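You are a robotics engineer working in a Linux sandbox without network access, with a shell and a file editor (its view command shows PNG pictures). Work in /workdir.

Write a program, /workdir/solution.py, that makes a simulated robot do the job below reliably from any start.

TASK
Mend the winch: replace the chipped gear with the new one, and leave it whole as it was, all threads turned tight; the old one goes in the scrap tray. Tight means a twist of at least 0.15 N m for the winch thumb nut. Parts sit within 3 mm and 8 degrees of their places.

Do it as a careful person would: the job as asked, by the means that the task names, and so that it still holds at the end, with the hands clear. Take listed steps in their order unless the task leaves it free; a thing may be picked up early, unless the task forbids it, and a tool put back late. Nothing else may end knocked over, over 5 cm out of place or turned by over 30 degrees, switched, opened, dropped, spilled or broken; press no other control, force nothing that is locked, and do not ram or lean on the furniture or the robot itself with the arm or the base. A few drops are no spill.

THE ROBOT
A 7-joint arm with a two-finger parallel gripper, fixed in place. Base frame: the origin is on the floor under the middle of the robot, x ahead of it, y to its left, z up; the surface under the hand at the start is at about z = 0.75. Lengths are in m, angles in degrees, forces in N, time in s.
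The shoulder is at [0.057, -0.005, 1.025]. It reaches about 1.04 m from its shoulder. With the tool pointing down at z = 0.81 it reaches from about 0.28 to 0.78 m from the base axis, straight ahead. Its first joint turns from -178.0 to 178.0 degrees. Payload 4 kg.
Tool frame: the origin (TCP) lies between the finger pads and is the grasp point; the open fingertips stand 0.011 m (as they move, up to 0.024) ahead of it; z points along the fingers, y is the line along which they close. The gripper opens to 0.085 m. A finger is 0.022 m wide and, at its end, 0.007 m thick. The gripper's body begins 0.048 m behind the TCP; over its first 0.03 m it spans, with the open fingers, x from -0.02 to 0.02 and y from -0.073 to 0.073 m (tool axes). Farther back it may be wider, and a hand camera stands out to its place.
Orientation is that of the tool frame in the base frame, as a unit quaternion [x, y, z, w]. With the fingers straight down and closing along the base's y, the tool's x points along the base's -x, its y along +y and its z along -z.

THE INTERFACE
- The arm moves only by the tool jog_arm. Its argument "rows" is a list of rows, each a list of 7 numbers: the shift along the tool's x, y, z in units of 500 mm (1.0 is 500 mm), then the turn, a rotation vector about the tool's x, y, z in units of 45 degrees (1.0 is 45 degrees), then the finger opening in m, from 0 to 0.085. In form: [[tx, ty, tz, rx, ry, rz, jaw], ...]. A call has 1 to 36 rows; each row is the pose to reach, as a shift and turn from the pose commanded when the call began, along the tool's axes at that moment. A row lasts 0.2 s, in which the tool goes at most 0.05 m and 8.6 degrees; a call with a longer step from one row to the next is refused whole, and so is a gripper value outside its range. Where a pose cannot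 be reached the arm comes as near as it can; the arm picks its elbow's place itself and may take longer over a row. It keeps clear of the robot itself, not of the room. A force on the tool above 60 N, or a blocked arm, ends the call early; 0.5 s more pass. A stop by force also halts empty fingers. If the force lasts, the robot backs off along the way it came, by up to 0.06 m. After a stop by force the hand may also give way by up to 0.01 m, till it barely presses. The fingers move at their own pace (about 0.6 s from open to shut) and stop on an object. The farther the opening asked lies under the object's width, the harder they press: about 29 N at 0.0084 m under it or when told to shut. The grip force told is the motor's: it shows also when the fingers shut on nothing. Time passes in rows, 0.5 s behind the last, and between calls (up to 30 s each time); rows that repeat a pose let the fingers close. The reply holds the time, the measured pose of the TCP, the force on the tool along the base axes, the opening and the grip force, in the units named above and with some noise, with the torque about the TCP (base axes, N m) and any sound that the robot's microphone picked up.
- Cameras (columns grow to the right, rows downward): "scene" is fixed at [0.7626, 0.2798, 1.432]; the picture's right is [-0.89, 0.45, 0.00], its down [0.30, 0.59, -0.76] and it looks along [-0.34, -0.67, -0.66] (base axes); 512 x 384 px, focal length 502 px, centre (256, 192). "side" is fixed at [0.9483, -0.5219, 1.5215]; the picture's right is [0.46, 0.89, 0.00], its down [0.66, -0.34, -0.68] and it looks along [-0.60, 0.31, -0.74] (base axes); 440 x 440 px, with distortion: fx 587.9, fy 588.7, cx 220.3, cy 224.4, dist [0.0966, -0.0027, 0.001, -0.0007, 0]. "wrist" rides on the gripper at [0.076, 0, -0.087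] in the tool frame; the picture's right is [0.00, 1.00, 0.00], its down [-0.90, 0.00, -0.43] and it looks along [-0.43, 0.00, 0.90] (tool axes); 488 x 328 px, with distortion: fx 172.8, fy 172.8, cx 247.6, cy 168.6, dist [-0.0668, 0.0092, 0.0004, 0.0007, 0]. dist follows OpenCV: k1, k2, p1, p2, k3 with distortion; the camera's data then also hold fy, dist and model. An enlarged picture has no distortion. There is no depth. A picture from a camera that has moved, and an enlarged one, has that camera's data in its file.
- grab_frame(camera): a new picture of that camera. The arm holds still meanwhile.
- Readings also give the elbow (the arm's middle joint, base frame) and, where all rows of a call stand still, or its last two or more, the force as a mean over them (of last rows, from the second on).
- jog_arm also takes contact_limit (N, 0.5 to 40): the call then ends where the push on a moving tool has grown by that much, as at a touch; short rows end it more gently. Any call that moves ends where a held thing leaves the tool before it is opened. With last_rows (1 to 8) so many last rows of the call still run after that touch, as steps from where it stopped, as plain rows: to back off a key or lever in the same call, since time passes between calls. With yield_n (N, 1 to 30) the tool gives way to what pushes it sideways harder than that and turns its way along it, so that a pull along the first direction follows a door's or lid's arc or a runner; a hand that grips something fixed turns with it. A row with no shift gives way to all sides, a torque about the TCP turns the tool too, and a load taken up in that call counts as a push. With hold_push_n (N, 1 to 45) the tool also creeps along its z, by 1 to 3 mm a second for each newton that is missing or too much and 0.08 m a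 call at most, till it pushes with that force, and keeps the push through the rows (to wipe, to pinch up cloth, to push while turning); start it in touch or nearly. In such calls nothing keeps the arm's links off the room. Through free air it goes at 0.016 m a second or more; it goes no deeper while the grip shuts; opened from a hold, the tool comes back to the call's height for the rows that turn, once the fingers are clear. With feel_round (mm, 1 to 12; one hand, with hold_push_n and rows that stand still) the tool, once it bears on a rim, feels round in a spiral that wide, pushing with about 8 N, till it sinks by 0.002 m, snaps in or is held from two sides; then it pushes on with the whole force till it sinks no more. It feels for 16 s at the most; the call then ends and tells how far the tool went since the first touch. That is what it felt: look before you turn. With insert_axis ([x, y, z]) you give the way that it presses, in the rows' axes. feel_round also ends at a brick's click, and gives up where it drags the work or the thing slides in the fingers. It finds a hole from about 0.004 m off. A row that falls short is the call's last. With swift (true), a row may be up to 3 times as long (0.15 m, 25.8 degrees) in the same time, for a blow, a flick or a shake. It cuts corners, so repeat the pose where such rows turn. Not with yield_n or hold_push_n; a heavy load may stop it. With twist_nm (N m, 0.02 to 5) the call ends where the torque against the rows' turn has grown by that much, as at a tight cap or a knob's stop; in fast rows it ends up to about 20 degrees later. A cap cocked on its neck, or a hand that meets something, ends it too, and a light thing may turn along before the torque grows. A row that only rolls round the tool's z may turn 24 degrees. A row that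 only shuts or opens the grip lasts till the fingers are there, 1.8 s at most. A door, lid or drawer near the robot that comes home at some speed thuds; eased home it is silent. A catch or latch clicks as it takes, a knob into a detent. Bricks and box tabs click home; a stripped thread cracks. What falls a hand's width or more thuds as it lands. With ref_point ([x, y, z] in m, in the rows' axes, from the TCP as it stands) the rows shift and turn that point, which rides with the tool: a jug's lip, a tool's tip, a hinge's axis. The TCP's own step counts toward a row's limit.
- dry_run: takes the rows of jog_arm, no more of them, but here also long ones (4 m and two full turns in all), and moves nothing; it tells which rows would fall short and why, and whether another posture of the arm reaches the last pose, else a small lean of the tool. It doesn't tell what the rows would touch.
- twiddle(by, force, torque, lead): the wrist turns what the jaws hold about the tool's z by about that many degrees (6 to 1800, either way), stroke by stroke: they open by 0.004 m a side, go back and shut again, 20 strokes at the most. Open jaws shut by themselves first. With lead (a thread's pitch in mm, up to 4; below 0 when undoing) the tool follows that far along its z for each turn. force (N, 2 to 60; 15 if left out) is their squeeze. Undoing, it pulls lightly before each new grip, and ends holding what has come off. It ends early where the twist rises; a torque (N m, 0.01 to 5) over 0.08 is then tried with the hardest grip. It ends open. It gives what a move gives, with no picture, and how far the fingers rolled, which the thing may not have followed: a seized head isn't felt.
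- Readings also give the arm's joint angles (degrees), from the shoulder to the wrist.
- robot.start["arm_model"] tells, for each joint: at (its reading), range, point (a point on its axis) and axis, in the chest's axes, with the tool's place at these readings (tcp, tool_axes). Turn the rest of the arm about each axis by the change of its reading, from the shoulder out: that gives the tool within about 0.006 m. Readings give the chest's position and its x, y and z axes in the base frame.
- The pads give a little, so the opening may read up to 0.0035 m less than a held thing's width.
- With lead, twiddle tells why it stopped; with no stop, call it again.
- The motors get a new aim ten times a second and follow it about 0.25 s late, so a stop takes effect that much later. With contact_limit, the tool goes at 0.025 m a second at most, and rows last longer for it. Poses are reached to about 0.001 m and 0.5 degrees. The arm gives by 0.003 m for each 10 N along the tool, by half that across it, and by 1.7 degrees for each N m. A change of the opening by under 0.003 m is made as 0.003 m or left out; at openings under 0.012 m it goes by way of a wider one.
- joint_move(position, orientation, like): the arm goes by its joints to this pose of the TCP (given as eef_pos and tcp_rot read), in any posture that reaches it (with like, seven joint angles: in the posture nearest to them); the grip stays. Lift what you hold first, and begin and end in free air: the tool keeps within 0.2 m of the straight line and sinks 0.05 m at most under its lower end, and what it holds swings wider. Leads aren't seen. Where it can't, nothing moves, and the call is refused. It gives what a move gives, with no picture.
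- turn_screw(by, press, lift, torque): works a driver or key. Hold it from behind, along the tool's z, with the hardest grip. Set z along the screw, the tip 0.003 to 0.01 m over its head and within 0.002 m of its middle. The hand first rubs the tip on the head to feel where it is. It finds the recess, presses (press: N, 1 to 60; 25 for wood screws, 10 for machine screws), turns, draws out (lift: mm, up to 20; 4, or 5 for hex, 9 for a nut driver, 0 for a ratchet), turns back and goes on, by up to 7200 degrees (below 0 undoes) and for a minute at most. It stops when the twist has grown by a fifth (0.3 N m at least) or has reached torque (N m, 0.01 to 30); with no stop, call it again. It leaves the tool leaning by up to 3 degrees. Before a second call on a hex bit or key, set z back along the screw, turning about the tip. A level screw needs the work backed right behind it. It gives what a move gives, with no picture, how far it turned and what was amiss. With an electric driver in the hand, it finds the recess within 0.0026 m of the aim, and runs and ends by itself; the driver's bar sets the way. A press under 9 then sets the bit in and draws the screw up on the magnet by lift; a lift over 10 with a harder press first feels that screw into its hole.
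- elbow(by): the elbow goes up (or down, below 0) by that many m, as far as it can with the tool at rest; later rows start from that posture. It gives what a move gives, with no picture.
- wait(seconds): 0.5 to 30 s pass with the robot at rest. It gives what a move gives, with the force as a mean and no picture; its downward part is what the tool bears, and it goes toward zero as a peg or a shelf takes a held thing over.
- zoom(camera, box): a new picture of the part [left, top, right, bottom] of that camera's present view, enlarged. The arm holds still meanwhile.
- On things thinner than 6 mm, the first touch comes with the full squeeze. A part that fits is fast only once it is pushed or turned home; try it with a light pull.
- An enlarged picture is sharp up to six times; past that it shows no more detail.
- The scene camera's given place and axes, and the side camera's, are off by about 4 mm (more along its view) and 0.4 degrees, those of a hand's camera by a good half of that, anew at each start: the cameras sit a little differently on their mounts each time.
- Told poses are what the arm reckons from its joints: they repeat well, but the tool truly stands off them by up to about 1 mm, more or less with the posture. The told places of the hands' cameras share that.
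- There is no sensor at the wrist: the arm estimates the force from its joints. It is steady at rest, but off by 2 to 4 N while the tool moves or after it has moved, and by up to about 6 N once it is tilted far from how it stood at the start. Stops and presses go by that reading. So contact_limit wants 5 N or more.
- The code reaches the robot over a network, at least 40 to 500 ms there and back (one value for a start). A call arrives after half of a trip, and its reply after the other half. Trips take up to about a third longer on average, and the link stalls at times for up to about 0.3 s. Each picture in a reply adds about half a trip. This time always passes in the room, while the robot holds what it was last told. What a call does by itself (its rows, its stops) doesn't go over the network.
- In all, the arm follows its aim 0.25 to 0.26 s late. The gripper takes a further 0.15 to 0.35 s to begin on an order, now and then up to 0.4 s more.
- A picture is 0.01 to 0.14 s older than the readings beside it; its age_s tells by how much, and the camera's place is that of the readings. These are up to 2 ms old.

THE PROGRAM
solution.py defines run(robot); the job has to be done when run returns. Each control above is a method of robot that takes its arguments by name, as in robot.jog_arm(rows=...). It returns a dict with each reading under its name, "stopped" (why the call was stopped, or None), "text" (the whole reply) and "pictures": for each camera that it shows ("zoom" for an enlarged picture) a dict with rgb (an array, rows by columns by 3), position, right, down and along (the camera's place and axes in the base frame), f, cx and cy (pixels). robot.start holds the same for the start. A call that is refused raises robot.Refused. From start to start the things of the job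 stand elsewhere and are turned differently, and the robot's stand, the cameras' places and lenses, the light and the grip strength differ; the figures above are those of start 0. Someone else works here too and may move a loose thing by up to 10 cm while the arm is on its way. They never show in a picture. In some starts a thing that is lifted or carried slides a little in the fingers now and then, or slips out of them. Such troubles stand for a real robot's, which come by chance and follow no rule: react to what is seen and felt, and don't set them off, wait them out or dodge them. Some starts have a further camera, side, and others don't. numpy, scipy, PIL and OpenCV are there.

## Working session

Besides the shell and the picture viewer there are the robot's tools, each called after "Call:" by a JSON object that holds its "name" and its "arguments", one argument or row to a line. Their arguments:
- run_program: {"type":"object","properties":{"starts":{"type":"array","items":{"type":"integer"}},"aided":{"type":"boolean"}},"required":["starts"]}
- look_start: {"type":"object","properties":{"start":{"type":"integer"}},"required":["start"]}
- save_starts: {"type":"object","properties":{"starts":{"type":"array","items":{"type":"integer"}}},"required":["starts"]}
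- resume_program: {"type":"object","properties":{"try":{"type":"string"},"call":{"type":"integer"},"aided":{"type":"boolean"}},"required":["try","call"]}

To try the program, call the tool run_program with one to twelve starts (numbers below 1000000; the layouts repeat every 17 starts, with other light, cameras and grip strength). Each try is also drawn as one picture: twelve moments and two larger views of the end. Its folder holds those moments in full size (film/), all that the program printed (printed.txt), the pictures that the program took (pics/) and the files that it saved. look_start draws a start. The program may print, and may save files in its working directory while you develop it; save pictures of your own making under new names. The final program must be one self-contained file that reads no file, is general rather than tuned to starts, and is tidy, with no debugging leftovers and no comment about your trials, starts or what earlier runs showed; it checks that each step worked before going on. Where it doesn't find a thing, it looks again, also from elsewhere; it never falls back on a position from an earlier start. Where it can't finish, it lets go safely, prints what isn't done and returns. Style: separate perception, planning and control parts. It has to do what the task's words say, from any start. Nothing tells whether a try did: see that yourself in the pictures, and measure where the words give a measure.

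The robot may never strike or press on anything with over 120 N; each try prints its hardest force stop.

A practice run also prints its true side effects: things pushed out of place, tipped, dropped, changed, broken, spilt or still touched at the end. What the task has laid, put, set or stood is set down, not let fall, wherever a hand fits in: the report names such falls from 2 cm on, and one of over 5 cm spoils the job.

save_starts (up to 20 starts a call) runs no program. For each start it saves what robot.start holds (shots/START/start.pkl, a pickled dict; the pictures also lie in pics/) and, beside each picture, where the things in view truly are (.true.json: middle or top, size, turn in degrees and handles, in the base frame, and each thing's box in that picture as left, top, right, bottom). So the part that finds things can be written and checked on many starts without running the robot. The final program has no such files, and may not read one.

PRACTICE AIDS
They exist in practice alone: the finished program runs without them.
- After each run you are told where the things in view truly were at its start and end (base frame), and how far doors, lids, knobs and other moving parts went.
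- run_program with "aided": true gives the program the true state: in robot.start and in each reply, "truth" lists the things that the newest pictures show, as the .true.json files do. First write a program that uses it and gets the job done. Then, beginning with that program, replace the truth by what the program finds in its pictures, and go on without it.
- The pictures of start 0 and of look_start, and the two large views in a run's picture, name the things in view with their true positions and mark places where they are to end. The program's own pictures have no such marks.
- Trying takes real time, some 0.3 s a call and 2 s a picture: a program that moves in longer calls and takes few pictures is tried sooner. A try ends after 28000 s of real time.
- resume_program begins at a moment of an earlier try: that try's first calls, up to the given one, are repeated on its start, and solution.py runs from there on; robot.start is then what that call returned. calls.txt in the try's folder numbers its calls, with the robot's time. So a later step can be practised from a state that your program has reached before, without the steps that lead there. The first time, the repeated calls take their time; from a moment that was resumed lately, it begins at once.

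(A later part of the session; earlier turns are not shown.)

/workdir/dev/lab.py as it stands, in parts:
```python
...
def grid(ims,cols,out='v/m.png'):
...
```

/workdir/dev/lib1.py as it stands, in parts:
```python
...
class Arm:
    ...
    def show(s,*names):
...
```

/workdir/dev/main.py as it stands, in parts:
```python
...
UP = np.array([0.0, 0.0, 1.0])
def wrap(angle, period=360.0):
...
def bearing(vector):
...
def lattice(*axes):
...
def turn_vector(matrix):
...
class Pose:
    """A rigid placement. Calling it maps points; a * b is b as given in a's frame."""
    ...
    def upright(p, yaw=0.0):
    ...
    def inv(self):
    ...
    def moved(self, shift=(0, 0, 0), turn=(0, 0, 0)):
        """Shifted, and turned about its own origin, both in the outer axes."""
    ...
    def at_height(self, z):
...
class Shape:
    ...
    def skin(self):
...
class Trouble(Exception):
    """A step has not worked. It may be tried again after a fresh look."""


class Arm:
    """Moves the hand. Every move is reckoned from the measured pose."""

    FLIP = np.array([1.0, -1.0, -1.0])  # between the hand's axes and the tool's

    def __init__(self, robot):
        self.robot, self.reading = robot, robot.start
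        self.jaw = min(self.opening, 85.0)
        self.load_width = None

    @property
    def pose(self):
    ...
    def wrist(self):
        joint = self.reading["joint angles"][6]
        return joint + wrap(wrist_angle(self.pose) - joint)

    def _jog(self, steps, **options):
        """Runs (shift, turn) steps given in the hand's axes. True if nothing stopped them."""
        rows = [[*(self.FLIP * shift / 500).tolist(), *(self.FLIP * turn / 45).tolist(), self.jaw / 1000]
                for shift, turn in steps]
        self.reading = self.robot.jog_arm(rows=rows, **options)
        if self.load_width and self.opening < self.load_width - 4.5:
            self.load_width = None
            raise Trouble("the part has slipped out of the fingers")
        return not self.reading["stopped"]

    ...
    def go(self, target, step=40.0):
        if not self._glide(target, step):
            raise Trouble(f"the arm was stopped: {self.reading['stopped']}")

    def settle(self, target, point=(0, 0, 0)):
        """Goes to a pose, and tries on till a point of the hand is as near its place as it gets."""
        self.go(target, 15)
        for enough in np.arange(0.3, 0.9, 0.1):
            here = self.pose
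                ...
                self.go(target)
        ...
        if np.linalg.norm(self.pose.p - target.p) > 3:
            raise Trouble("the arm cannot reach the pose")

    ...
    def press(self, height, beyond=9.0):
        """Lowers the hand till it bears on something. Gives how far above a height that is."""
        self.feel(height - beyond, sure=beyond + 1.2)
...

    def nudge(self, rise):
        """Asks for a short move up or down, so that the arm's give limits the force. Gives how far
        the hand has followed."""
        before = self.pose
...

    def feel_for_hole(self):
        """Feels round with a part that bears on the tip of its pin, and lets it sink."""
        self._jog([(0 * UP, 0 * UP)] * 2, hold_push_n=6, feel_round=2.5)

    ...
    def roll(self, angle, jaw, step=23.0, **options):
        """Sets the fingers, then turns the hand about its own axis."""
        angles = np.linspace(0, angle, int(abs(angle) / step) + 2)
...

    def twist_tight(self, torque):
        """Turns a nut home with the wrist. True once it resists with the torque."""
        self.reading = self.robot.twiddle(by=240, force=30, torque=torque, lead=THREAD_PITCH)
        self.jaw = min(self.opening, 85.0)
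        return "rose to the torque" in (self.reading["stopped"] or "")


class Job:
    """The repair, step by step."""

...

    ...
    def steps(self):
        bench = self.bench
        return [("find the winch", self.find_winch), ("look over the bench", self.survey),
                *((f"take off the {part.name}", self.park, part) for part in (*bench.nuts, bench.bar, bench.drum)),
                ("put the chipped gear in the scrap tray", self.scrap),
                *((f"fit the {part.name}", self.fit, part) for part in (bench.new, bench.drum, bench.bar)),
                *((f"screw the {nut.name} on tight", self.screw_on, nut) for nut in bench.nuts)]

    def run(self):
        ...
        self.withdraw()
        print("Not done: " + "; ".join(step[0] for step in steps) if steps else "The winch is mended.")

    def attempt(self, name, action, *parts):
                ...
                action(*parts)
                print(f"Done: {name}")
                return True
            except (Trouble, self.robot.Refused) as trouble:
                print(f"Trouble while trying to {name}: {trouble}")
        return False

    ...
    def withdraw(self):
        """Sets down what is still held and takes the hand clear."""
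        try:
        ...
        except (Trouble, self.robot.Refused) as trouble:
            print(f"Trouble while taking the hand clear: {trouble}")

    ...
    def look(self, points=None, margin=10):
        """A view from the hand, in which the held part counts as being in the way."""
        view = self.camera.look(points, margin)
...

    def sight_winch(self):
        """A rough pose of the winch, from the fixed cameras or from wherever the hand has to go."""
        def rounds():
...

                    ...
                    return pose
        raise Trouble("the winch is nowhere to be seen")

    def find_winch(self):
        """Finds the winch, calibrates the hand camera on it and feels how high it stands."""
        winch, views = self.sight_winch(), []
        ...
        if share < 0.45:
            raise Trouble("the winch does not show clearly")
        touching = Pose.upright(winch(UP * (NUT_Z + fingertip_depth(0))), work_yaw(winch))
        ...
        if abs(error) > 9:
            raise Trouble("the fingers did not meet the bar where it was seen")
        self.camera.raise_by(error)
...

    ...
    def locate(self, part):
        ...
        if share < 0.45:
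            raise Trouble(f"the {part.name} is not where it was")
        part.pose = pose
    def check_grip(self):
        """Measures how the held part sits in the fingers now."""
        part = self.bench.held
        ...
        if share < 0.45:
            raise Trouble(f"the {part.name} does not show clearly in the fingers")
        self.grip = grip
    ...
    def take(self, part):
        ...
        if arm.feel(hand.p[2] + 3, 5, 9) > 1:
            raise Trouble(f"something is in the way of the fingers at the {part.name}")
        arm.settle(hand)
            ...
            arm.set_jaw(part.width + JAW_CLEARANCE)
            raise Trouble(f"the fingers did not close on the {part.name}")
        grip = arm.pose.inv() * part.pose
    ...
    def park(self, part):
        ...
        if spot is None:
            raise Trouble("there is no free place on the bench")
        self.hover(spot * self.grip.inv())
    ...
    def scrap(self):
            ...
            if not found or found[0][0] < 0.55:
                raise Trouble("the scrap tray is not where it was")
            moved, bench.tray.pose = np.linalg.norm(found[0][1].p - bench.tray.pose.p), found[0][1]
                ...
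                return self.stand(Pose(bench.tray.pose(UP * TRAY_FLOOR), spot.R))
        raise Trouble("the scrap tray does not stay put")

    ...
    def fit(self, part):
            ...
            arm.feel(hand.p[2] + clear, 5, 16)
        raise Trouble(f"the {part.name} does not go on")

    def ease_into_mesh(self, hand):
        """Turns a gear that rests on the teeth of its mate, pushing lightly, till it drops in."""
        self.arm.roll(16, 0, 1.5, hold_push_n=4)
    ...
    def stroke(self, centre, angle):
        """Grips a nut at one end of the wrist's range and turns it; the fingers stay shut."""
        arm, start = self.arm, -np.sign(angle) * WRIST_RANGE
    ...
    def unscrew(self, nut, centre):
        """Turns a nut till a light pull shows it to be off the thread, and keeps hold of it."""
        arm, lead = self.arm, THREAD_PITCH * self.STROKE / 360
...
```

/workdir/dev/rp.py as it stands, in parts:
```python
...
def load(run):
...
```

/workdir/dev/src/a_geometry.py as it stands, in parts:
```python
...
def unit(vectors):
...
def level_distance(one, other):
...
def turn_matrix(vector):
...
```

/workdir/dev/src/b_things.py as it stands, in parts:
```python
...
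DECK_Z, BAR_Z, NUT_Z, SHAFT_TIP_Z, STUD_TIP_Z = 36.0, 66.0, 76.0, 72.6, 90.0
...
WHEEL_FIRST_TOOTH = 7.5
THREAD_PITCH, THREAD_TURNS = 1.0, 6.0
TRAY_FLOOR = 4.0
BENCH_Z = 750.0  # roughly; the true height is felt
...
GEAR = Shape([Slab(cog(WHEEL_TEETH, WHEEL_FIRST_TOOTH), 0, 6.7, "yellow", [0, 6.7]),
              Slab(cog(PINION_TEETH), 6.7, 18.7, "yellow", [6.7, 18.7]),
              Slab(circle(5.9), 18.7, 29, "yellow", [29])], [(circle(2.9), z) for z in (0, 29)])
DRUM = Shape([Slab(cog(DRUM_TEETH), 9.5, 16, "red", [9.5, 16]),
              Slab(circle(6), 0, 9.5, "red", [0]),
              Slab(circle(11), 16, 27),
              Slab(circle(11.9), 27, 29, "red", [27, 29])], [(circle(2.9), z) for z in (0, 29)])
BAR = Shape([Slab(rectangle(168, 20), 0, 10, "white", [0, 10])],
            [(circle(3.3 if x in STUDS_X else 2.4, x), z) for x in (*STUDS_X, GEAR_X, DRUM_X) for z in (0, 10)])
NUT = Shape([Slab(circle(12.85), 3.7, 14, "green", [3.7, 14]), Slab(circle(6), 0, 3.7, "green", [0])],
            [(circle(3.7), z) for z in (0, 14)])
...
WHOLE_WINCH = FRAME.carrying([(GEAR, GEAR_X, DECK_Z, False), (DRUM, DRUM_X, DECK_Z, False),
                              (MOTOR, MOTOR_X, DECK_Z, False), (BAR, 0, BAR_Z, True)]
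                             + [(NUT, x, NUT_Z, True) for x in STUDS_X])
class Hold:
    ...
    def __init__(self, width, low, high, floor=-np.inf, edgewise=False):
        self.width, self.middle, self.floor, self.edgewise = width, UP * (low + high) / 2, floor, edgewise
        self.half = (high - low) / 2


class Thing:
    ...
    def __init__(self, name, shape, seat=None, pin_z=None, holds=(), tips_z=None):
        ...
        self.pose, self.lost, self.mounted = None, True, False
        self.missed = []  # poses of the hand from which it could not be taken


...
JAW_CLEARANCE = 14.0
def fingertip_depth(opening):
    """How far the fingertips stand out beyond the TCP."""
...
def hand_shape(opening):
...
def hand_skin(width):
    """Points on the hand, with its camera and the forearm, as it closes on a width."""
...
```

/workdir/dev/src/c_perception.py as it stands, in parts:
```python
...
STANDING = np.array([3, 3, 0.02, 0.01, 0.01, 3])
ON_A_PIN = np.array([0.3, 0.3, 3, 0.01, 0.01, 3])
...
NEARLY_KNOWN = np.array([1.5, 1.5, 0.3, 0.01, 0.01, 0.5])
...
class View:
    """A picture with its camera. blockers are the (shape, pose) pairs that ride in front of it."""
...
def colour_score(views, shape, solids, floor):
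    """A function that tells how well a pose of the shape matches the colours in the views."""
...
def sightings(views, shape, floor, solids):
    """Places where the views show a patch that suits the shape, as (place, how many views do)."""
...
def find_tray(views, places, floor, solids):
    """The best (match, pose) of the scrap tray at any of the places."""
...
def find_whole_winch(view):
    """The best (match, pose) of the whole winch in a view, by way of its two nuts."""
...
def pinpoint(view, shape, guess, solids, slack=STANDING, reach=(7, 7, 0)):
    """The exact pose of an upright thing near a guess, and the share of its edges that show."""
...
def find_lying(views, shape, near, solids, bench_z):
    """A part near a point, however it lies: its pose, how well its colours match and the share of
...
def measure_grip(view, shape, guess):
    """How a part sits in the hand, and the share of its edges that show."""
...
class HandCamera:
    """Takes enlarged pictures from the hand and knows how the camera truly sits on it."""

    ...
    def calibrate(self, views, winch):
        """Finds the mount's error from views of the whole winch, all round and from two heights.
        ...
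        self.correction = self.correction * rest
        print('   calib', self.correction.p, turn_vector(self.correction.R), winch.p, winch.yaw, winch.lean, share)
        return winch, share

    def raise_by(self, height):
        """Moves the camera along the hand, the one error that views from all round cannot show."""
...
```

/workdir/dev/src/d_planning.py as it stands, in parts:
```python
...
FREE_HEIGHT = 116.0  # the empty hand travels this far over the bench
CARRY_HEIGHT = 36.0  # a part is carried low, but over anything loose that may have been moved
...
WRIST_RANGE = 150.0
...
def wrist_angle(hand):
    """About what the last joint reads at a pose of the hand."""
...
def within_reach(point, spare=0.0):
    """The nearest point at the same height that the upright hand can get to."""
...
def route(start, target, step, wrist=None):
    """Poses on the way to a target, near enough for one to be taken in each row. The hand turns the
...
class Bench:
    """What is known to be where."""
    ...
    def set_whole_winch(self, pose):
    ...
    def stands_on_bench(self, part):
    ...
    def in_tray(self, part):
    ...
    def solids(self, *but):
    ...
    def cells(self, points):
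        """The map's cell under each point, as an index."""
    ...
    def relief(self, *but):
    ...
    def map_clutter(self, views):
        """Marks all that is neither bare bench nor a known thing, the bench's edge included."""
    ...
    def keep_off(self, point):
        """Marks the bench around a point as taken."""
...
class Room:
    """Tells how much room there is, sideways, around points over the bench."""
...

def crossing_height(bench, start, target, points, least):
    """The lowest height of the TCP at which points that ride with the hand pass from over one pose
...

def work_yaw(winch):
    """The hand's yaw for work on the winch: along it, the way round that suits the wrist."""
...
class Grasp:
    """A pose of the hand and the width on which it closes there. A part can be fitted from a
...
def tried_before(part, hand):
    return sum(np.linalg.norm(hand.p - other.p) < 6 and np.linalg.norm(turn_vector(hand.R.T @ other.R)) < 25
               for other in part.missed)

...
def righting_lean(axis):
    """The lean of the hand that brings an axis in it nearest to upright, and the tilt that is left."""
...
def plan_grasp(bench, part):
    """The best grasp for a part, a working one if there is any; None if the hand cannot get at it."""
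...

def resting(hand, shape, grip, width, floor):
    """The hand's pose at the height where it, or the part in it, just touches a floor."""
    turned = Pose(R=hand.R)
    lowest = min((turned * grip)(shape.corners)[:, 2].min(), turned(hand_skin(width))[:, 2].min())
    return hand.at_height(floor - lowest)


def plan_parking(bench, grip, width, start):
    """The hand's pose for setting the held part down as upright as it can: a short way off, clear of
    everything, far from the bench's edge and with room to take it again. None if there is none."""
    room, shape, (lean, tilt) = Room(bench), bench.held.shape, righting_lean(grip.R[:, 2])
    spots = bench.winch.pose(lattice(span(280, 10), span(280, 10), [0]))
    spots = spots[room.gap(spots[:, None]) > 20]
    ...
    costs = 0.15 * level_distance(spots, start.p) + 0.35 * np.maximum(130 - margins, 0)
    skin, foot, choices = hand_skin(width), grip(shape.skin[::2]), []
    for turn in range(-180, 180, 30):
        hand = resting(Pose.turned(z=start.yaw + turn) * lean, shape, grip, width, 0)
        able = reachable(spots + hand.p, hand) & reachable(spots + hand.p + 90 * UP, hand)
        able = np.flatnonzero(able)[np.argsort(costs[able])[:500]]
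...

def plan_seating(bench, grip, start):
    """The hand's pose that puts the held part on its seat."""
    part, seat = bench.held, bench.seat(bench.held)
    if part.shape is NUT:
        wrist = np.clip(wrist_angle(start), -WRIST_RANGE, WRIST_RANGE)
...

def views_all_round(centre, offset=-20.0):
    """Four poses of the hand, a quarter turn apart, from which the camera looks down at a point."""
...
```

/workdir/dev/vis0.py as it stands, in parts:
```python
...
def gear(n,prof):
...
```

```bash
cd /workdir/dev/src && python3 - <<'E'
def sub(path, old, new, count=1):
    s=open(path).read(); assert s.count(old)>=1,(path,old); open(path,'w').write(s.replace(old,new,count))
def cut(path, a, b, new):
    s=open(path).read(); i=s.index(a); j=s.index(b,i); open(path,'w').write(s[:i]+new+s[j:])
d='d_planning.py'
cut(d,'def crossing_height(','def work_yaw(','''def plan_crossing(bench, start, target, points, least):
    """Waypoints to over a pose, as low as points that ride with the hand allow, given how far above
    the bench they must keep. A leaning hand straightens up for the way."""
    straight = [Pose.upright(within_reach(pose.at_height(bench.z + 160).p), pose.yaw)
                for pose in (start, target) if pose.tilt > 8]
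    stops = [pose.at_height(0) for pose in (start, *straight, target)]
    swept = np.vstack([pose(points) for one, other in zip(stops, stops[1:]) for pose in (one, *route(one, other, 10))])
    ground = np.maximum(ndimage.maximum_filter(bench.relief(), 9) + 8, least)
    height = bench.z + (ground[bench.cells(swept)] - swept[:, 2]).max()
    return [pose.at_height(height) for pose in stops[int(start.p[2] > height - 2):]]


''')
sub(d,'''def resting(hand, shape, grip, width, floor):
    """The hand's pose at the height where it, or the part in it, just touches a floor."""
    turned = Pose(R=hand.R)
    lowest = min((turned * grip)(shape.corners)[:, 2].min(), turned(hand_skin(width))[:, 2].min())
    return hand.at_height(floor - lowest)


def plan_parking(bench, grip, width, start):''','''def load_skin(part):
    """Points on the hand and on the part that it holds."""
    return np.vstack([hand_skin(part.width), part.grip(part.shape.skin), part.grip(part.shape.corners)])


def plan_parking(bench, start):''')
sub(d,'''    room, shape, (lean, tilt) = Room(bench), bench.held.shape, righting_lean(grip.R[:, 2])
''','''    room, part = Room(bench), bench.held
    lean, tilt = righting_lean(part.grip.R[:, 2])
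''')
sub(d,'''    skin, foot, choices = hand_skin(width), grip(shape.skin[::2]), []
''','''    skin, foot, choices = hand_skin(part.width), part.grip(part.shape.skin[::2]), []
''')
sub(d,'''        hand = resting(Pose.turned(z=start.yaw + turn) * lean, shape, grip, width, 0)
''','''        hand = (Pose.turned(z=start.yaw + turn) * lean).at_height(-lean(load_skin(part))[:, 2].min())
''')
sub(d,'''def plan_seating(bench, grip, start):''','''def plan_seating(bench, start):''')
sub(d,'''    part, seat = bench.held, bench.seat(bench.held)
''','''    part, grip, seat = bench.held, bench.held.grip, bench.seat(bench.held)
''')
sub(d,'other in part.missed','other in part.grasps_tried')
sub(d,'''def views_all_round(''','''def likely_places(bench, thing, views):
    """Where the views suggest that a lost thing may be, the likeliest place first."""
    last = (thing.pose or bench.winch.pose).p
    costs = [(level_distance(place, last) + 150 * bench.clutter[bench.cells(place)] - 25 * count, place)
             for place, count in sightings(views, thing.shape, bench.z, bench.solids())
             if level_distance(place, within_reach(place)) < 200]
    return [place for cost, place in sorted(costs, key=lambda item: item[0]) if cost < 450]


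def views_all_round(''')
t='b_things.py'
sub(t,'''        self.missed = []  # poses of the hand from which it could not be taken
''','''        self.grip = self.width = None  # while it is held: its pose in the hand, and the width gripped
        self.grasps_tried = []
''')
sub(t,'''        self.half = (high - low) / 2
''','')
sub('c_perception.py',"""        print('   calib', self.correction.p, turn_vector(self.correction.R), winch.p, winch.yaw, winch.lean, share)
""","")
E
cat > e_control.py <<'E'

# ======================================================================================== control

class Trouble(Exception):
    """A step has not worked. It may be tried again after a fresh look."""


class Arm:
    """Moves the hand. Every move is reckoned from the measured pose."""

    FLIP = np.array([1.0, -1.0, -1.0])  # between the hand's axes and the tool's
    ROWS = 22  # in one call; they turn the hand by less than half a turn

    def __init__(self, robot):
        self.robot, self.reading = robot, robot.start
        self.jaw = min(self.opening, 85.0)
        self.load_width = None

    @property
    def pose(self):
        axes = Rotation.from_quat(self.reading["tcp_rot"]).as_matrix() * self.FLIP
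        return Pose(np.array(self.reading["eef_pos"]) * 1000, axes)

    @property
    def opening(self):
        return self.reading["opening"] * 1000

    @property
    def wrist(self):
        joint = self.reading["joint angles"][6]
        return joint + wrap(wrist_angle(self.pose) - joint)

    def _jog(self, steps, **options):
        """Runs (shift, turn) steps given in the hand's axes. True if nothing stopped them."""
        rows = [[*(self.FLIP * shift / 500).tolist(), *(self.FLIP * turn / 45).tolist(), self.jaw / 1000]
                for shift, turn in steps]
        self.reading = self.robot.jog_arm(rows=rows, **options)
        stopped = self.reading["stopped"] or ""
        if self.load_width and (self.opening < self.load_width / 2 or "left the tool" in stopped):
            self.load_width = None
            raise Trouble("the part has slipped out of the fingers")
        return not stopped

    def _glide(self, targets, step, **options):
        """Goes through the targets, with a row's rest at each so that no corner is cut."""
        path = route(self.pose, targets[0], step, self.wrist)
        for corner, target in zip(targets, targets[1:]):
            path += [corner, *route(corner, target, step)]
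        for first in range(0, len(path), self.ROWS):
            poses = [self.pose.inv() * pose for pose in path[first:first + self.ROWS]]
            if not self._jog([(pose.p, turn_vector(pose.R)) for pose in poses], **options):
                return False
        return True

    def go(self, *targets, step=40.0):
        if not self._glide(targets, step):
            raise Trouble(f"the arm was stopped: {self.reading['stopped']}")
        if np.linalg.norm(self.pose.p - targets[-1].p) > 20:
            raise Trouble("the arm cannot get there")

    def settle(self, target, point=(0, 0, 0), tries=6):
        """Corrects the pose till a point of the hand is as near its place as it gets."""
        for enough in np.linspace(0.8, 0.3, 6)[:tries][::-1]:
            here = self.pose
            error = target(point) - here(point)
            if np.abs(turn_vector(here.R.T @ target.R)).max() > 0.6:
                self.go(target, step=15)
            elif np.linalg.norm(error[:2]) > enough or abs(error[2]) > 1:
                self.go(here.moved(error), step=15)
            else:
                return
        if np.linalg.norm(self.pose.p - target.p) > 3:
            raise Trouble("the arm cannot reach the pose")

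    def feel(self, shift, limit, step=5.0, sure=0.0):
        """Shifts the hand unless it meets something. A stop with more than sure to go has to repeat
        itself to count. Gives the distance that is left."""
        way, goal, left = unit(shift), self.pose.p + shift, np.inf
        while not self._glide([self.pose.moved(way * ((goal - self.pose.p) @ way))], step, contact_limit=limit):
            before, left = left, (goal - self.pose.p) @ way
            if left < sure or before - left < 0.7:
                return left
        return 0.0

    def feel_to(self, height, limit, **options):
        return self.feel(UP * (height - self.pose.p[2]), limit, **options)

    def press(self, height, beyond=9.0):
        """Lowers the hand till it bears on something. Gives how far above a height that is."""
        self.feel_to(height - beyond, 7, step=2, sure=beyond + 1.2)
        return self.pose.p[2] - height

    def nudge(self, rise):
        """Asks for a short move up or down, so that the arm's give limits the force. Gives how far
        the hand has followed."""
        before = self.pose
        self.go(before.moved(UP * rise), step=2)
        return self.pose.p[2] - before.p[2]

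    def feel_for_hole(self):
        """Feels round with a part that bears on the tip of its pin, and lets it sink."""
        self._jog([(0 * UP, 0 * UP)] * 2, hold_push_n=6, feel_round=2.5)

    def set_jaw(self, opening):
        self.jaw, self.load_width = opening, None
        self._jog([(0 * UP, 0 * UP)])

    def roll(self, angle, jaw, step=23.0, **options):
        """Sets the fingers, then turns the hand about its own axis."""
        angles = np.linspace(0, angle, int(abs(angle) / step) + 2)
        self.jaw = jaw
        return self._jog([(0 * UP, UP * angle) for angle in angles], **options)

    def twist_tight(self, torque):
        """Turns a nut home with the wrist. True once it resists with the torque."""
        self.reading = self.robot.twiddle(by=240, force=30, torque=torque, lead=THREAD_PITCH)
        self.jaw = min(self.opening, 85.0)
        return "rose to the torque" in (self.reading["stopped"] or "")


class Lookout:
    """Takes the hand camera about, and keeps what is known of the bench up to date."""

    VANTAGES = [(0, 0, 210), (170, 0, 260), (-170, 0, 260), (0, 130, 300), (0, -130, 300)]

    def __init__(self, robot, arm, bench):
        self.robot, self.arm, self.bench = robot, arm, bench
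        self.camera = HandCamera(robot, arm)

    def look(self, points=None, margin=10):
        """A view from the hand, in which the held part counts as being in the way."""
        view, part = self.camera.look(points, margin), self.bench.held
        if part:
            view.blockers.append((part.shape, view.hand * part.grip))
        return view

    def look_round(self, centre, points=None, offset=-20.0):
        """Views from four sides, with the hand empty and at a height where it is free."""
        hands, views = views_all_round(centre, offset), []
        self.arm.jaw = 85
        for hand in hands if self.arm.wrist < 0 else hands[::-1]:
            self.arm.go(hand)
            views.append(self.look(points))
        return views

    def sight_winch(self):
        """A rough pose of the winch, from the fixed cameras or from wherever the hand has to go."""
        def rounds():
            yield [View(picture) for picture in self.robot.start["pictures"].values()]
            start = self.arm.pose
            for swing in (0, -40, -80, 40, 80):
                self.arm.go(Pose.turned(z=bearing(start.p) + swing) * Pose([500, 0, BENCH_Z + 330]))
                yield [self.look(), View(self.robot.grab_frame(camera="scene")["pictures"]["scene"])]

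        for views in rounds():
            match, pose = max(map(find_whole_winch, views), key=lambda item: item[0])
            if match > 0.3:
                self.arm.go(views_all_round(pose(UP * 210))[0])
                match, pose = find_whole_winch(self.look())
                if match > 0.4:
                    return pose
        raise Trouble("the winch is nowhere to be seen")

    def find_winch(self):
        """Finds the winch, calibrates the hand camera on it and feels how high it stands."""
        winch = self.sight_winch()
        views = [view for height in (270, 135) for view in self.look_round(winch(UP * height), winch(WHOLE_WINCH.corners))]
        winch, share = self.camera.calibrate(views, winch)
        if share < 0.45:
            raise Trouble("the winch does not show clearly")
        touching = Pose.upright(winch(UP * (NUT_Z + fingertip_depth(0))), work_yaw(winch))
        self.arm.jaw = 0
        self.arm.go(touching.moved(UP * 45))
        self.arm.settle(touching.moved(UP * 10))
        error = self.arm.press(touching.p[2], 14)
        self.arm.go(touching.moved(UP * 45))
        if abs(error) > 9:
            raise Trouble("the fingers did not meet the bar where it was seen")
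        self.camera.raise_by(error)
        self.bench.set_whole_winch(winch.moved(UP * error))

    def survey(self):
        """Checks that the loose things are where they were, seeks those that are not, and maps the
        free parts of the bench."""
        bench = self.bench
        views = self.look_round(bench.winch.pose(self.VANTAGES[0]))
        for thing in bench.loose:
            if not thing.lost and not thing.mounted:
                thing.lost = colour_score(views, thing.shape, bench.solids(thing), thing.pose.p[2])(thing.pose) < 0.5
        for thing in bench.loose:
            if thing.lost:
                self.search(thing, views)
        bench.map_clutter(views)

    def search(self, thing, views):
        """Seeks a lost thing in the views, and then from farther vantages."""
        tried = []
        for vantage in self.VANTAGES:
            views = views or self.look_round(self.bench.winch.pose(vantage))
            if thing is self.bench.tray and self.spot_tray(views):
                return
            for place in [] if thing is self.bench.tray else likely_places(self.bench, thing, views)[:3]:
                if all(level_distance(place, other) > 15 for other in tried):
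                    tried.append(place)
                    if self.inspect(thing, place):
                        return
            views = None
        raise Trouble(f"the {thing.name} is nowhere to be seen")

    def spot_tray(self, views):
        """Finds the scrap tray in the views. True if it shows."""
        bench = self.bench
        bench.tray.lost = True
        match, pose = find_tray(views, likely_places(bench, bench.tray, views), bench.z, bench.solids())
        if match > 0.55:
            bench.tray.pose, bench.tray.lost = pose, False
        return not bench.tray.lost

    def inspect(self, part, place):
        """Looks closely at a place from all round. True if the part is there, however it lies."""
        bench, half = self.bench, part.shape.radius + 30
        views = self.look_round(np.r_[place[:2], bench.z + 145], place + lattice([-half, half], [-half, half], [0, 30]), 15)
        pose, match, share = find_lying(views, part.shape, place, bench.solids(part), bench.z)
        part.lost = not (match > 0.5 and share > 0.5)
        if not part.lost:
            bench.place(part, pose)
        return not part.lost

    def locate(self, part):
        """Measures a part from over the place where it is thought to be."""
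        if part.pose.tilt < 1:
            view = self.look(part.pose(part.shape.corners), 12)
            reach = (2, 2, 0) if part.mounted else (7, 7, 0)
            pose, share = pinpoint(view, part.shape, part.pose, self.bench.solids(part), STANDING, reach)
            if share > 0.6:
                return self.bench.place(part, pose)
        if not self.inspect(part, part.pose(part.shape.middle)):
            raise Trouble(f"the {part.name} is not where it was")

    def remeasure(self, fixture):
        """Measures the winch, or its motor's pinion, anew if it shows clearly."""
        view = self.look(fixture.pose(fixture.shape.corners))
        slack = STANDING if fixture is self.bench.motor else NEARLY_KNOWN
        pose, share = pinpoint(view, fixture.shape, fixture.pose, self.bench.solids(fixture), slack, (2, 2, 0))
        if share > 0.5:
            fixture.pose = pose

    def height_on_pin(self, part):
        """How far above its seat a part stands, seen from over it; None if it does not show there."""
        seat = self.bench.seat(part)
        view = self.look(seat(part.shape.corners), 16)
        pose, share = pinpoint(view, part.shape, seat.moved(UP * 3), self.bench.solids(part), ON_A_PIN, (0, 0, 6))
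        return pose.p[2] - seat.p[2] if share > 0.5 else None

    def check_grip(self):
        """Measures how the held part sits in the fingers now."""
        part = self.bench.held
        view = self.camera.look((self.arm.pose * part.grip)(part.shape.corners), 10)
        grip, share = measure_grip(view, part.shape, part.grip)
        if share < 0.45:
            raise Trouble(f"the {part.name} does not show clearly in the fingers")
        part.grip = grip


class Job:
    """The repair, step by step."""

    TRIES = 6
    STROKE = 2 * WRIST_RANGE
    TIGHT = 0.2  # N m, a third more than is asked for

    def __init__(self, robot):
        self.robot, self.arm, self.bench = robot, Arm(robot), Bench()
        self.eyes = Lookout(robot, self.arm, self.bench)

    def steps(self):
        bench = self.bench
        return [("find the winch", self.eyes.find_winch), ("look over the bench", self.eyes.survey),
                *((f"take off the {part.name}", self.park, part) for part in (*bench.nuts, bench.bar, bench.drum)),
                ("put the chipped gear in the scrap tray", self.scrap, bench.old),
                *((f"fit the {part.name}", self.fit, part) for part in (bench.new, bench.drum, bench.bar)),
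                *((f"screw the {nut.name} on tight", self.screw_on, nut) for nut in bench.nuts),
                ("check that the chipped gear is still in the tray", self.check_scrap)]

    def run(self):
        steps = self.steps()
        while steps and self.attempt(*steps[0]):
            steps.pop(0)
        try:
            self.free_the_hand()
        except (Trouble, self.robot.Refused) as trouble:
            print(f"Trouble while taking the hand clear: {trouble}")
        print("Not done: " + "; ".join(step[0] for step in steps) if steps else "The winch is mended.")

    def attempt(self, name, action, *parts):
        """Does a step. After any trouble the hand is freed and the step's part is sought afresh."""
        for tries in range(self.TRIES):
            try:
                if tries:
                    self.free_the_hand()
                    for part in parts:
                        part.lost = True
                    if not self.bench.winch.lost:
                        self.eyes.survey()
                action(*parts)
                print(f"Done: {name}")
                return True
            except (Trouble, self.robot.Refused) as trouble:
                print(f"Trouble while trying to {name}: {trouble}")
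        return False

    def free_the_hand(self):
        """Sets down what is still held and takes the hand clear."""
        part = self.bench.held
        if part and self.arm.load_width:
            self.set_aside()
        elif part:
            self.let_go()
            part.lost = True
        self.retreat()

    # ------------------------------------------------------------------------------- getting about

    def retreat(self):
        """Draws the empty hand back along its fingers, and up to where it is free."""
        hand = self.arm.pose
        free = self.bench.z + FREE_HEIGHT + fingertip_depth(0)
        if hand.p[2] < free - 2 or hand.tilt > 8:
            back = hand * Pose(UP * np.clip(free - hand.p[2], 0, 30))
            top = back.at_height(max(free, back.p[2]))
            self.arm.go(back, top, Pose.upright(within_reach(top.p), top.yaw), step=25)

    def hover(self, hand):
        """Takes the empty hand to over a pose."""
        self.arm.go(*plan_crossing(self.bench, self.arm.pose, hand, hand_skin(0), FREE_HEIGHT))

    def carry(self, hand):
        """Takes the held part to a pose of the hand, no higher than need be."""
        self.arm.go(*plan_crossing(self.bench, self.arm.pose, hand, load_skin(self.bench.held), CARRY_HEIGHT), hand, step=28)

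    # ------------------------------------------------------------------------- taking and leaving

    def choose_grasp(self, part):
        grasp = plan_grasp(self.bench, part)
        if grasp is None:
            raise Trouble(f"the fingers cannot get at the {part.name}")
        self.arm.jaw = grasp.width + JAW_CLEARANCE
        return grasp

    def take(self, part):
        """Gets a part into a working grasp. One that lies over, or awkwardly, is first stood up."""
        for _ in range(self.TRIES):
            grasp = self.choose_grasp(part)
            if part.pose.tilt < 1:
                self.hover(Pose.upright(within_reach(grasp.hand.at_height(self.bench.z + 145).p), grasp.hand.yaw))
                self.eyes.locate(part)
                grasp = self.choose_grasp(part)
            self.close_on(part, grasp)
            if grasp.working:
                return
            self.draw_out(30)
            self.set_aside()
        raise Trouble(f"the {part.name} does not stay upright")

    def close_on(self, part, grasp):
        """Grips a part. One that is on the winch is unscrewed, or drawn most of the way up its pin."""
        bench, arm, hand = self.bench, self.arm, grasp.hand
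        part.grasps_tried.append(hand)
        ahead = hand * Pose(UP * 30)
        self.hover(ahead)
        arm.settle(ahead.at_height(arm.pose.p[2]), tries=3)
        if arm.feel_to(ahead.p[2], 9) > 1 or arm.feel(hand(UP * 3) - arm.pose.p, 9) > 1:
            raise Trouble(f"something is in the way of the fingers at the {part.name}")
        arm.settle(hand)
        if part.shape is NUT and part.mounted:
            self.unscrew(part, hand.p)
        else:
            arm.set_jaw(0)
        if not 0.75 * grasp.width - 1.5 < arm.opening < grasp.width + 3.5:
            arm.set_jaw(grasp.width + JAW_CLEARANCE)
            raise Trouble(f"the fingers did not close on the {part.name}")
        grip = (arm.pose if grasp.working else hand).inv() * part.pose
        part.grip = Pose.upright(grip.p * [1, 0, 1], grip.yaw) if grasp.working else grip
        bench.held, part.width, arm.load_width = part, grasp.width, arm.opening
        if part.mounted and part.shape is not NUT:
            self.draw_out(max(bench.z + part.pin_z - 6 - part.pose.p[2], 1))

    def draw_out(self, rise):
        """Lifts the held part gently; if it is caught, it is left where it was."""
        part, height = self.bench.held, self.arm.pose.p[2]
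        if self.arm.feel(UP * rise, 16) > 2:
            self.arm.press(height, 0)
            self.let_go()
            raise Trouble(f"the {part.name} is caught")

    def let_go(self):
        part, self.bench.held = self.bench.held, None
        self.bench.place(part, self.arm.pose * part.grip)
        self.arm.set_jaw(part.width + JAW_CLEARANCE)

    def put_down(self, hand, floor):
        """From over a pose of the hand, lowers the held part onto a floor, lets go and looks at it."""
        arm, part = self.arm, self.bench.held
        if arm.feel_to(hand.p[2] + 8, 9) > 0 or abs(arm.press(hand.p[2])) > 8:
            self.bench.keep_off((hand * part.grip).p)
            raise Trouble(f"the {part.name} did not come to rest where it should")
        self.let_go()
        if part.pose.tilt < 8:
            part.pose = Pose.upright(part.pose.p, part.pose.yaw).at_height(floor)
        self.retreat()
        self.eyes.locate(part)

    def set_aside(self):
        hand = plan_parking(self.bench, self.arm.pose)
        if hand is None:
            raise Trouble("there is no free place on the bench")
        self.carry(hand.moved(UP * CARRY_HEIGHT))
        self.put_down(hand, self.bench.z)

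    def park(self, part):
        if not self.bench.stands_on_bench(part):
            self.take(part)
            self.set_aside()

    def scrap(self, gear):
        """Sets the gear down in the tray, having checked from over it that the tray has not moved."""
        bench = self.bench
        self.take(gear)
        for _ in range(3):
            aim = bench.tray.pose(UP * TRAY_FLOOR)
            wrist = np.clip(wrist_angle(self.arm.pose), -WRIST_RANGE, WRIST_RANGE)
            hand = Pose.upright(aim + UP * gear.grip_z, bearing(aim) + wrist)
            self.carry(hand.moved(UP * (CARRY_HEIGHT - TRAY_FLOOR)))
            if not self.eyes.spot_tray([self.eyes.look()]):
                raise Trouble("the scrap tray is not where it was")
            if level_distance(bench.tray.pose.p, aim) < 8:
                self.put_down(hand, aim[2])
                if not bench.in_tray(gear):
                    raise Trouble(f"the {gear.name} is not in the tray")
                return
        raise Trouble("the scrap tray does not stay put")

    def check_scrap(self):
        self.eyes.survey()
        if not self.bench.in_tray(self.bench.old):
            self.scrap(self.bench.old)

    # ------------------------------------------------------------------------- work on the winch

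    def fit(self, part):
        """Puts a gear or the bar on its seat, and looks that it stays there."""
        bench = self.bench
        if part.shape is GEAR:
            self.hover(Pose.upright(bench.seat(part).p, work_yaw(bench.winch.pose)))
            self.eyes.remeasure(bench.motor)
        self.put_on_pin(part, 0)
        self.retreat()
        self.eyes.locate(part)
        if not part.mounted or part.pose.p[2] > bench.seat(part).p[2] + 2.5:
            raise Trouble(f"the {part.name} is not on its seat")

    def put_on_pin(self, part, rest):
        """Takes a part, slides it down its pin to the height over its seat where it rests, and lets go."""
        bench, arm = self.bench, self.arm
        tip = part.pin_z - part.seat.p[2] - rest
        self.take(part)
        self.eyes.check_grip()
        for _ in range(3):
            hand = plan_seating(bench, arm.pose).moved(UP * rest)
            self.carry(hand.moved(UP * (tip + 6)))
            arm.settle(hand.moved(UP * (tip + 6)), part.grip.p, tries=2)
            gap = arm.press(hand.p[2])
            if gap > tip - 4:
                arm.feel_for_hole()
                gap = arm.press(hand.p[2])
            if part.shape in (GEAR, DRUM) and 2 < gap < 12:
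                gap = self.ease_into_mesh(hand)
            if abs(gap) > 2:
                self.eyes.check_grip()
            seat = bench.seat(part).moved(UP * rest)
            off = (arm.pose * part.grip).p - seat.p
            if off[2] < 2 and np.linalg.norm(off) < 6:
                self.let_go()
                return bench.place(part, Pose.upright(seat.p, part.pose.yaw))
            self.eyes.remeasure(bench.winch)
            self.draw_out(max(tip - off[2] - 3, 1))
        raise Trouble(f"the {part.name} does not go on")

    def ease_into_mesh(self, hand):
        """Turns a gear that rests on the teeth of its mate, pushing lightly, till it drops in."""
        self.arm.roll(16, 0, 1.5, hold_push_n=4)
        return self.arm.press(hand.p[2])

    def stroke(self, nut, centre, angle):
        """Grips a nut at one end of the wrist's range and turns it; the fingers stay shut."""
        arm, start, width = self.arm, -np.sign(angle) * WRIST_RANGE, nut.holds[0].width
        arm.roll(start - arm.wrist, width + JAW_CLEARANCE)
        arm.go(Pose.upright(centre, bearing(centre) + start))
        if not arm.roll(angle, 0) or abs(arm.opening - width) > 3.5:
            arm.set_jaw(width + JAW_CLEARANCE)
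            raise Trouble(f"the fingers could not turn the {nut.name}")

    def unscrew(self, nut, centre):
        """Turns a nut till a light pull shows it to be off the thread, and keeps hold of it."""
        arm, lead = self.arm, THREAD_PITCH * self.STROKE / 360
        left = max(THREAD_LENGTH - (nut.pose.p[2] - self.bench.seat(nut).p[2]), 0)
        risen = 0.0
        for _ in range(int(left / lead) + 5):
            self.stroke(nut, centre + UP * risen, self.STROKE)
            risen = min(risen + lead, left)
            if risen == left:
                if arm.nudge(5) > 2.2:
                    nut.pose = Pose(arm.pose.p - UP * nut.grip_z, nut.pose.R)
                    return
                arm.nudge(-5)
        arm.set_jaw(nut.holds[0].width + JAW_CLEARANCE)
        raise Trouble(f"the {nut.name} does not come off")

    def screw_on(self, nut):
        """Runs a nut down its stud, turns it tight, and looks that it is down on the bar."""
        bench, arm = self.bench, self.arm
        self.put_on_pin(nut, THREAD_LENGTH)
        centre = bench.seat(nut)(UP * nut.grip_z)
        for left in np.arange(THREAD_LENGTH / THREAD_PITCH * 360, 0, -self.STROKE):
            self.stroke(nut, centre + UP * (left / 360 * THREAD_PITCH - 0.4), -min(self.STROKE, left + 60))
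        arm.set_jaw(nut.width + JAW_CLEARANCE)
        arm.settle(Pose.upright(centre, bearing(centre) + 30))
        tight = any(arm.twist_tight(self.TIGHT) for _ in range(4))
        arm.set_jaw(nut.width + JAW_CLEARANCE)
        bench.place(nut, bench.seat(nut))
        self.retreat()
        if not tight:
            raise Trouble(f"the {nut.name} is not tight")
        height = self.eyes.height_on_pin(nut)
        if height is None or height > 2:
            self.eyes.inspect(nut, nut.pose(nut.shape.middle))
            if nut.lost or not nut.mounted or nut.pose.p[2] > bench.seat(nut).p[2] + 2:
                raise Trouble(f"the {nut.name} is not down on the bar")


def run(robot):
    Job(robot).run()
E
sed -i 's/^THREAD_PITCH, THREAD_TURNS = 1.0, 6.0/THREAD_PITCH, THREAD_LENGTH = 1.0, 6.0/' b_things.py
cat > z_footer.py <<'E'


# ---- development logging
import pickle as _pickle, traceback as _tb, time as _time, random as _random
_CFG = __CFG__
class _Rec:
    def __init__(s, robot):
        s._r = robot; s.start = robot.start; s.Refused = robot.Refused; s._f = open('log.pkl', 'wb'); s._n = 0
        s.truth = {}; s.drop_in = None; s.t = 0
        _pickle.dump(('start', {}, robot.start), s._f)
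    def _call(s, name, **kw):
        r = getattr(s._r, name)(**kw); s._n += 1; s.t = r.get('time', s.t)
        _pickle.dump((name, kw, r), s._f); s._f.flush()
        if r.get('pictures'): s.truth = r.get('truth', [])
        if r.get('stopped') and not {'contact_limit','feel_round','by'} & set(kw) or 'left' in (r.get('stopped') or '') or r.get('heard'):
            print('   ! call', s._n, name, r.get('stopped'), r.get('heard'))
        return r
    def __getattr__(s, name):
        def call(**kw):
            if name == 'jog_arm' and s.drop_in is not None and _JOB[0].arm.load_width and 'hold_push_n' not in kw:
                rows = kw['rows']
                if s.drop_in < len(rows):
                    k, s.drop_in = s.drop_in, None
                    w = min(_JOB[0].bench.held.width + 8, 85) / 1000
                    rows = rows[:k] + [row[:6] + [w] for row in rows[k:k + 3]]
                    rows += [rows[-1]] * 2
                    r = s._call(name, rows=rows)
                    print('   ! injected drop at', np.array(r['eef_pos']) * 1000 - _JOB[0].bench.winch.pose.p)
                    return s._call(name, rows=[[0] * 7])
                s.drop_in -= len(rows)
            return s._call(name, **kw)
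        return call
_JOB = []
def _fmt(x):
    if isinstance(x, Pose): return '<%s yaw %.1f lean %s>' % (x.p.round(1), x.yaw, x.lean[:2].round(1))
    if isinstance(x, Grasp): return 'Grasp(%s %.0f %s)' % (_fmt(x.hand), x.width, x.working)
    if isinstance(x, Thing): return x.name
    if isinstance(x, Shape): return [k for k, v in globals().items() if v is x][0]
    if isinstance(x, (tuple, list)): return ' '.join(map(_fmt, x))
    if isinstance(x, (float, np.floating)): return '%.2f' % x
    return str(x)
def _spy(owner, name, show=lambda *a: ''):
    f = owner[name] if isinstance(owner, dict) else getattr(owner, name)
    def g(*a, **k):
        t = _time.process_time(); r = f(*a, **k)
        print('   %d/%.0fs %s %s -> %s (%.1fs)' % (_JOB[1]._n, _JOB[1].t, name, show(*a), _fmt(r), _time.process_time() - t))
        return r
    if isinstance(owner, dict): owner[name] = g
    else: setattr(owner, name, g)
def _truth(shape):
    key = {GEAR: ('new gear', 'chipped'), DRUM: ('drum',), NUT: ('thumb',), BAR: ('bridge',)}[shape]
    return ' '.join('%s t%s y%s' % ((np.array(t['centre']) * 1000).round(), t['tilt'], t['yaw']) for t in _JOB[1].truth if 'tilt' in t and any(k in t['name'] for k in key))
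_G = globals()
_spy(_G, 'pinpoint', lambda v, s, *a: _fmt(s)); _spy(_G, 'measure_grip', lambda v, s, g: _fmt([s, g]))
_spy(_G, 'find_lying', lambda v, s, n, *a: '%s near %s TRUE %s' % (_fmt(s), n.round(), _truth(s))); _spy(_G, 'find_tray')
_spy(_G, 'plan_grasp', lambda b, p: p.name); _spy(_G, 'plan_parking'); _spy(HandCamera, 'calibrate')
_spy(Arm, 'press'); _spy(Arm, 'nudge'); _spy(Arm, 'twist_tight'); _spy(Arm, 'feel_for_hole'); _spy(Job, 'ease_into_mesh'); _spy(Lookout, 'height_on_pin')
def _scenario(job, rec):
    rng = _random.Random(int(abs(rec.start['eef_pos'][0]) * 1e4) + int(rec.start['pictures']['scene']['rgb'].sum()) + _CFG.get('seed', 0))
    close_on, attempt, used = Job.close_on, Job.attempt, {}
    def my_attempt(self, name, action, *parts):
        used['step'] = name
        return attempt(self, name, action, *parts)
    def my_close(self, part, grasp):
        close_on(self, part, grasp)
        rec.drop_in = None
        if grasp.working and used['step'] not in used and rng.random() < _CFG.get('drop', 0):
            used[used['step']] = 1
            rec.drop_in = rng.randrange(*_CFG.get('rows', (0, 22)))
    Job.close_on, Job.attempt = my_close, my_attempt
    if _CFG.get('topple'):
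        steps = Job.steps
        def topple(part):
            real_lean, real_work, real_locate = _G['righting_lean'], _G['working_grasps'], Lookout.locate
            _G['righting_lean'] = lambda axis: real_lean(-axis); _G['working_grasps'] = lambda *a: []
            try:
                for _ in range(rng.choice(_CFG['topple'])):
                    job.close_on(part, job.choose_grasp(part)); job.draw_out(30)
                    hand = plan_parking(job.bench, job.arm.pose); job.carry(hand.moved(UP * 36)); job.put_down(hand, job.bench.z)
            finally:
                _G['righting_lean'], _G['working_grasps'] = real_lean, real_work
        def my_steps(self):
            S = steps(self); b = self.bench
            return S[:7] + [x for part in (b.new, b.drum, b.bar, b.nuts[0]) for x in (('topple ' + part.name, topple, part), ('right ' + part.name, self.park, part))] + (S[7:] if _CFG.get('finish') else [])
        Job.steps = my_steps
def run(robot):
    np.set_printoptions(suppress=True, precision=2)
    import io, contextlib
    buf = io.StringIO()
    with contextlib.redirect_stdout(buf):
        try:
            rec = _Rec(robot); job = Job(rec); _JOB[:] = [job, rec]; _scenario(job, rec); job.run()
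        except Exception: print(_tb.format_exc())
    open('full.txt', 'w').write(buf.getvalue())
    print('\n'.join(l[:150] for l in buf.getvalue().splitlines() if not l.startswith(('   ', 'Done')) or l.startswith(('   !', '    ')) and 'None thud' not in l))
E
cat > ../build.sh <<'E'
#!/bin/bash
cd /workdir/dev/src
cat a_*.py b_*.py c_*.py d_*.py e_*.py > ../main.py
if [ "$1" = clean ]; then cp ../main.py /workdir/solution.py; else (cat ../main.py; sed "s/__CFG__/dict($1)/" z_footer.py) > /workdir/solution.py; fi
python3 -m pyflakes ../main.py 2>/dev/null; python3 -c "import ast;ast.parse(open('/workdir/solution.py').read())"
E
cd /workdir && dev/build.sh && wc -l dev/main.py
```

```text
1607 dev/main.py
```

```bash
cd /workdir && cat > dev/t9.py <<'E'
from cs import *
import rp,time,types
ims=[]
for run in ['019_start0','019_start1','019_start2','019_start5','019_start8','019_start9','019_start10','019_start11']:
    L=load(run)
    txt=open(f'runs/{run}/full.txt').read().split('\n')
    import re
    num=[float(x) for x in re.findall(r'-?\d+\.?\d*(?:e-?\d+)?',txt[0])]; err=float(txt[1].split()[1])
    cam=HandCamera(types.SimpleNamespace(start=L[0][2]),Arm(types.SimpleNamespace(start=L[0][2])))
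    cam.correction=Pose(num[:3],turn_matrix(num[3:6])); cam.raise_by(err)
    b=Bench(); b.set_whole_winch(Pose.upright(np.array(num[6:9])+UP*err,num[9]))
    Z=[l for l in L if l[0]=='zoom'][9:13]; V=[]
    for l in Z:
        v=View(l[2]['pictures']['zoom'],cam.correction); v.hand=v.told*cam.mount.inv(); v.blockers=[(hand_shape(85),v.hand)]; V.append(v)
    t=time.time()
    m,b.tray.pose=find_tray(V,likely_places(b,b.tray,V),b.z,b.solids()); b.tray.lost=False
    P=likely_places(b,b.new,V)
    print(run,'tray %.2f'%m,b.tray.pose.p,[p.round()[:2].tolist() for p in P],'%.1fs'%(time.time()-t))
    b.place(b.new,Pose(P[0]).at_height(b.z)); b.map_clutter(V)
    for part in (*b.nuts,b.bar,b.drum):
        t=time.time(); g=plan_grasp(b,part); h=g.hand
        if part.shape is NUT: h=Pose.upright(h.p+UP*9,bearing(h.p)+150); part.pose=part.pose.moved(UP*9)
        part.grip=h.inv()*part.pose; part.width=g.width; b.held=part
        q=plan_parking(b,h); W=plan_crossing(b,h,q,load_skin(part),36)
        b.held=None; b.place(part,q*part.grip)
        g2=plan_grasp(b,part)
        print('  ',part.name,b.winch.pose.inv()(part.pose.p),'turn %.0f'%(wrist_angle(q)-wrist_angle(h)),'cross %.0f'%(W[-1].p[2]-b.z-part.grip_z),'regrasp',g2.working,'%.0f'%(wrist_angle(g2.hand)-wrist_angle(Pose.upright(b.winch.pose.p,work_yaw(b.winch.pose)))),'%.1fs'%(time.time()-t))
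    R=b.relief(); ims.append(cv2.applyColorMap((R.T[::-1]*2.2).astype(np.uint8),cv2.COLORMAP_VIRIDIS))
grid(ims,4)
E
python3 dev/t9.py
```

```text
019_start0 tray 0.96 [ 440.07 -473.08  749.7 ] [[656.0, -180.0], [534.0, -708.0]] 0.2sTraceback (most recent call last):
  File "/workdir/dev/t9.py", line 24, in <module>
    q=plan_parking(b,h); W=plan_crossing(b,h,q,load_skin(part),36)
  File "/workdir/dev/main.py", line 1011, in plan_parking
    lean, tilt = righting_lean(part.grip.R[:, 2])
                 ~~~~~~~~~~~~~^^^^^^^^^^^^^^^^^^^
  File "/workdir/dev/main.py", line 952, in righting_lean
    tilts = np.degrees(np.arccos(np.clip(turn_matrix(LEANS)[:, 2] @ axis, -1, 1)))
                                         ~~~~~~~~~~~^^^^^^^
  File "/workdir/dev/main.py", line 52, in turn_matrix
    return Rotation.from_rotvec(vector, degrees=True).as_matrix()
           ~~~~~~~~~~~~~~~~~~~~^^^^^^^^^^^^^^^^^^^^^^
  File "scipy/spatial/transform/_rotation.pyx", line 1280, in scipy.spatial.transform._rotation.Rotation.from_rotvec
ValueError: Expected `rot_vec` to have shape (3,) or (N, 3), got (90, 2)
```

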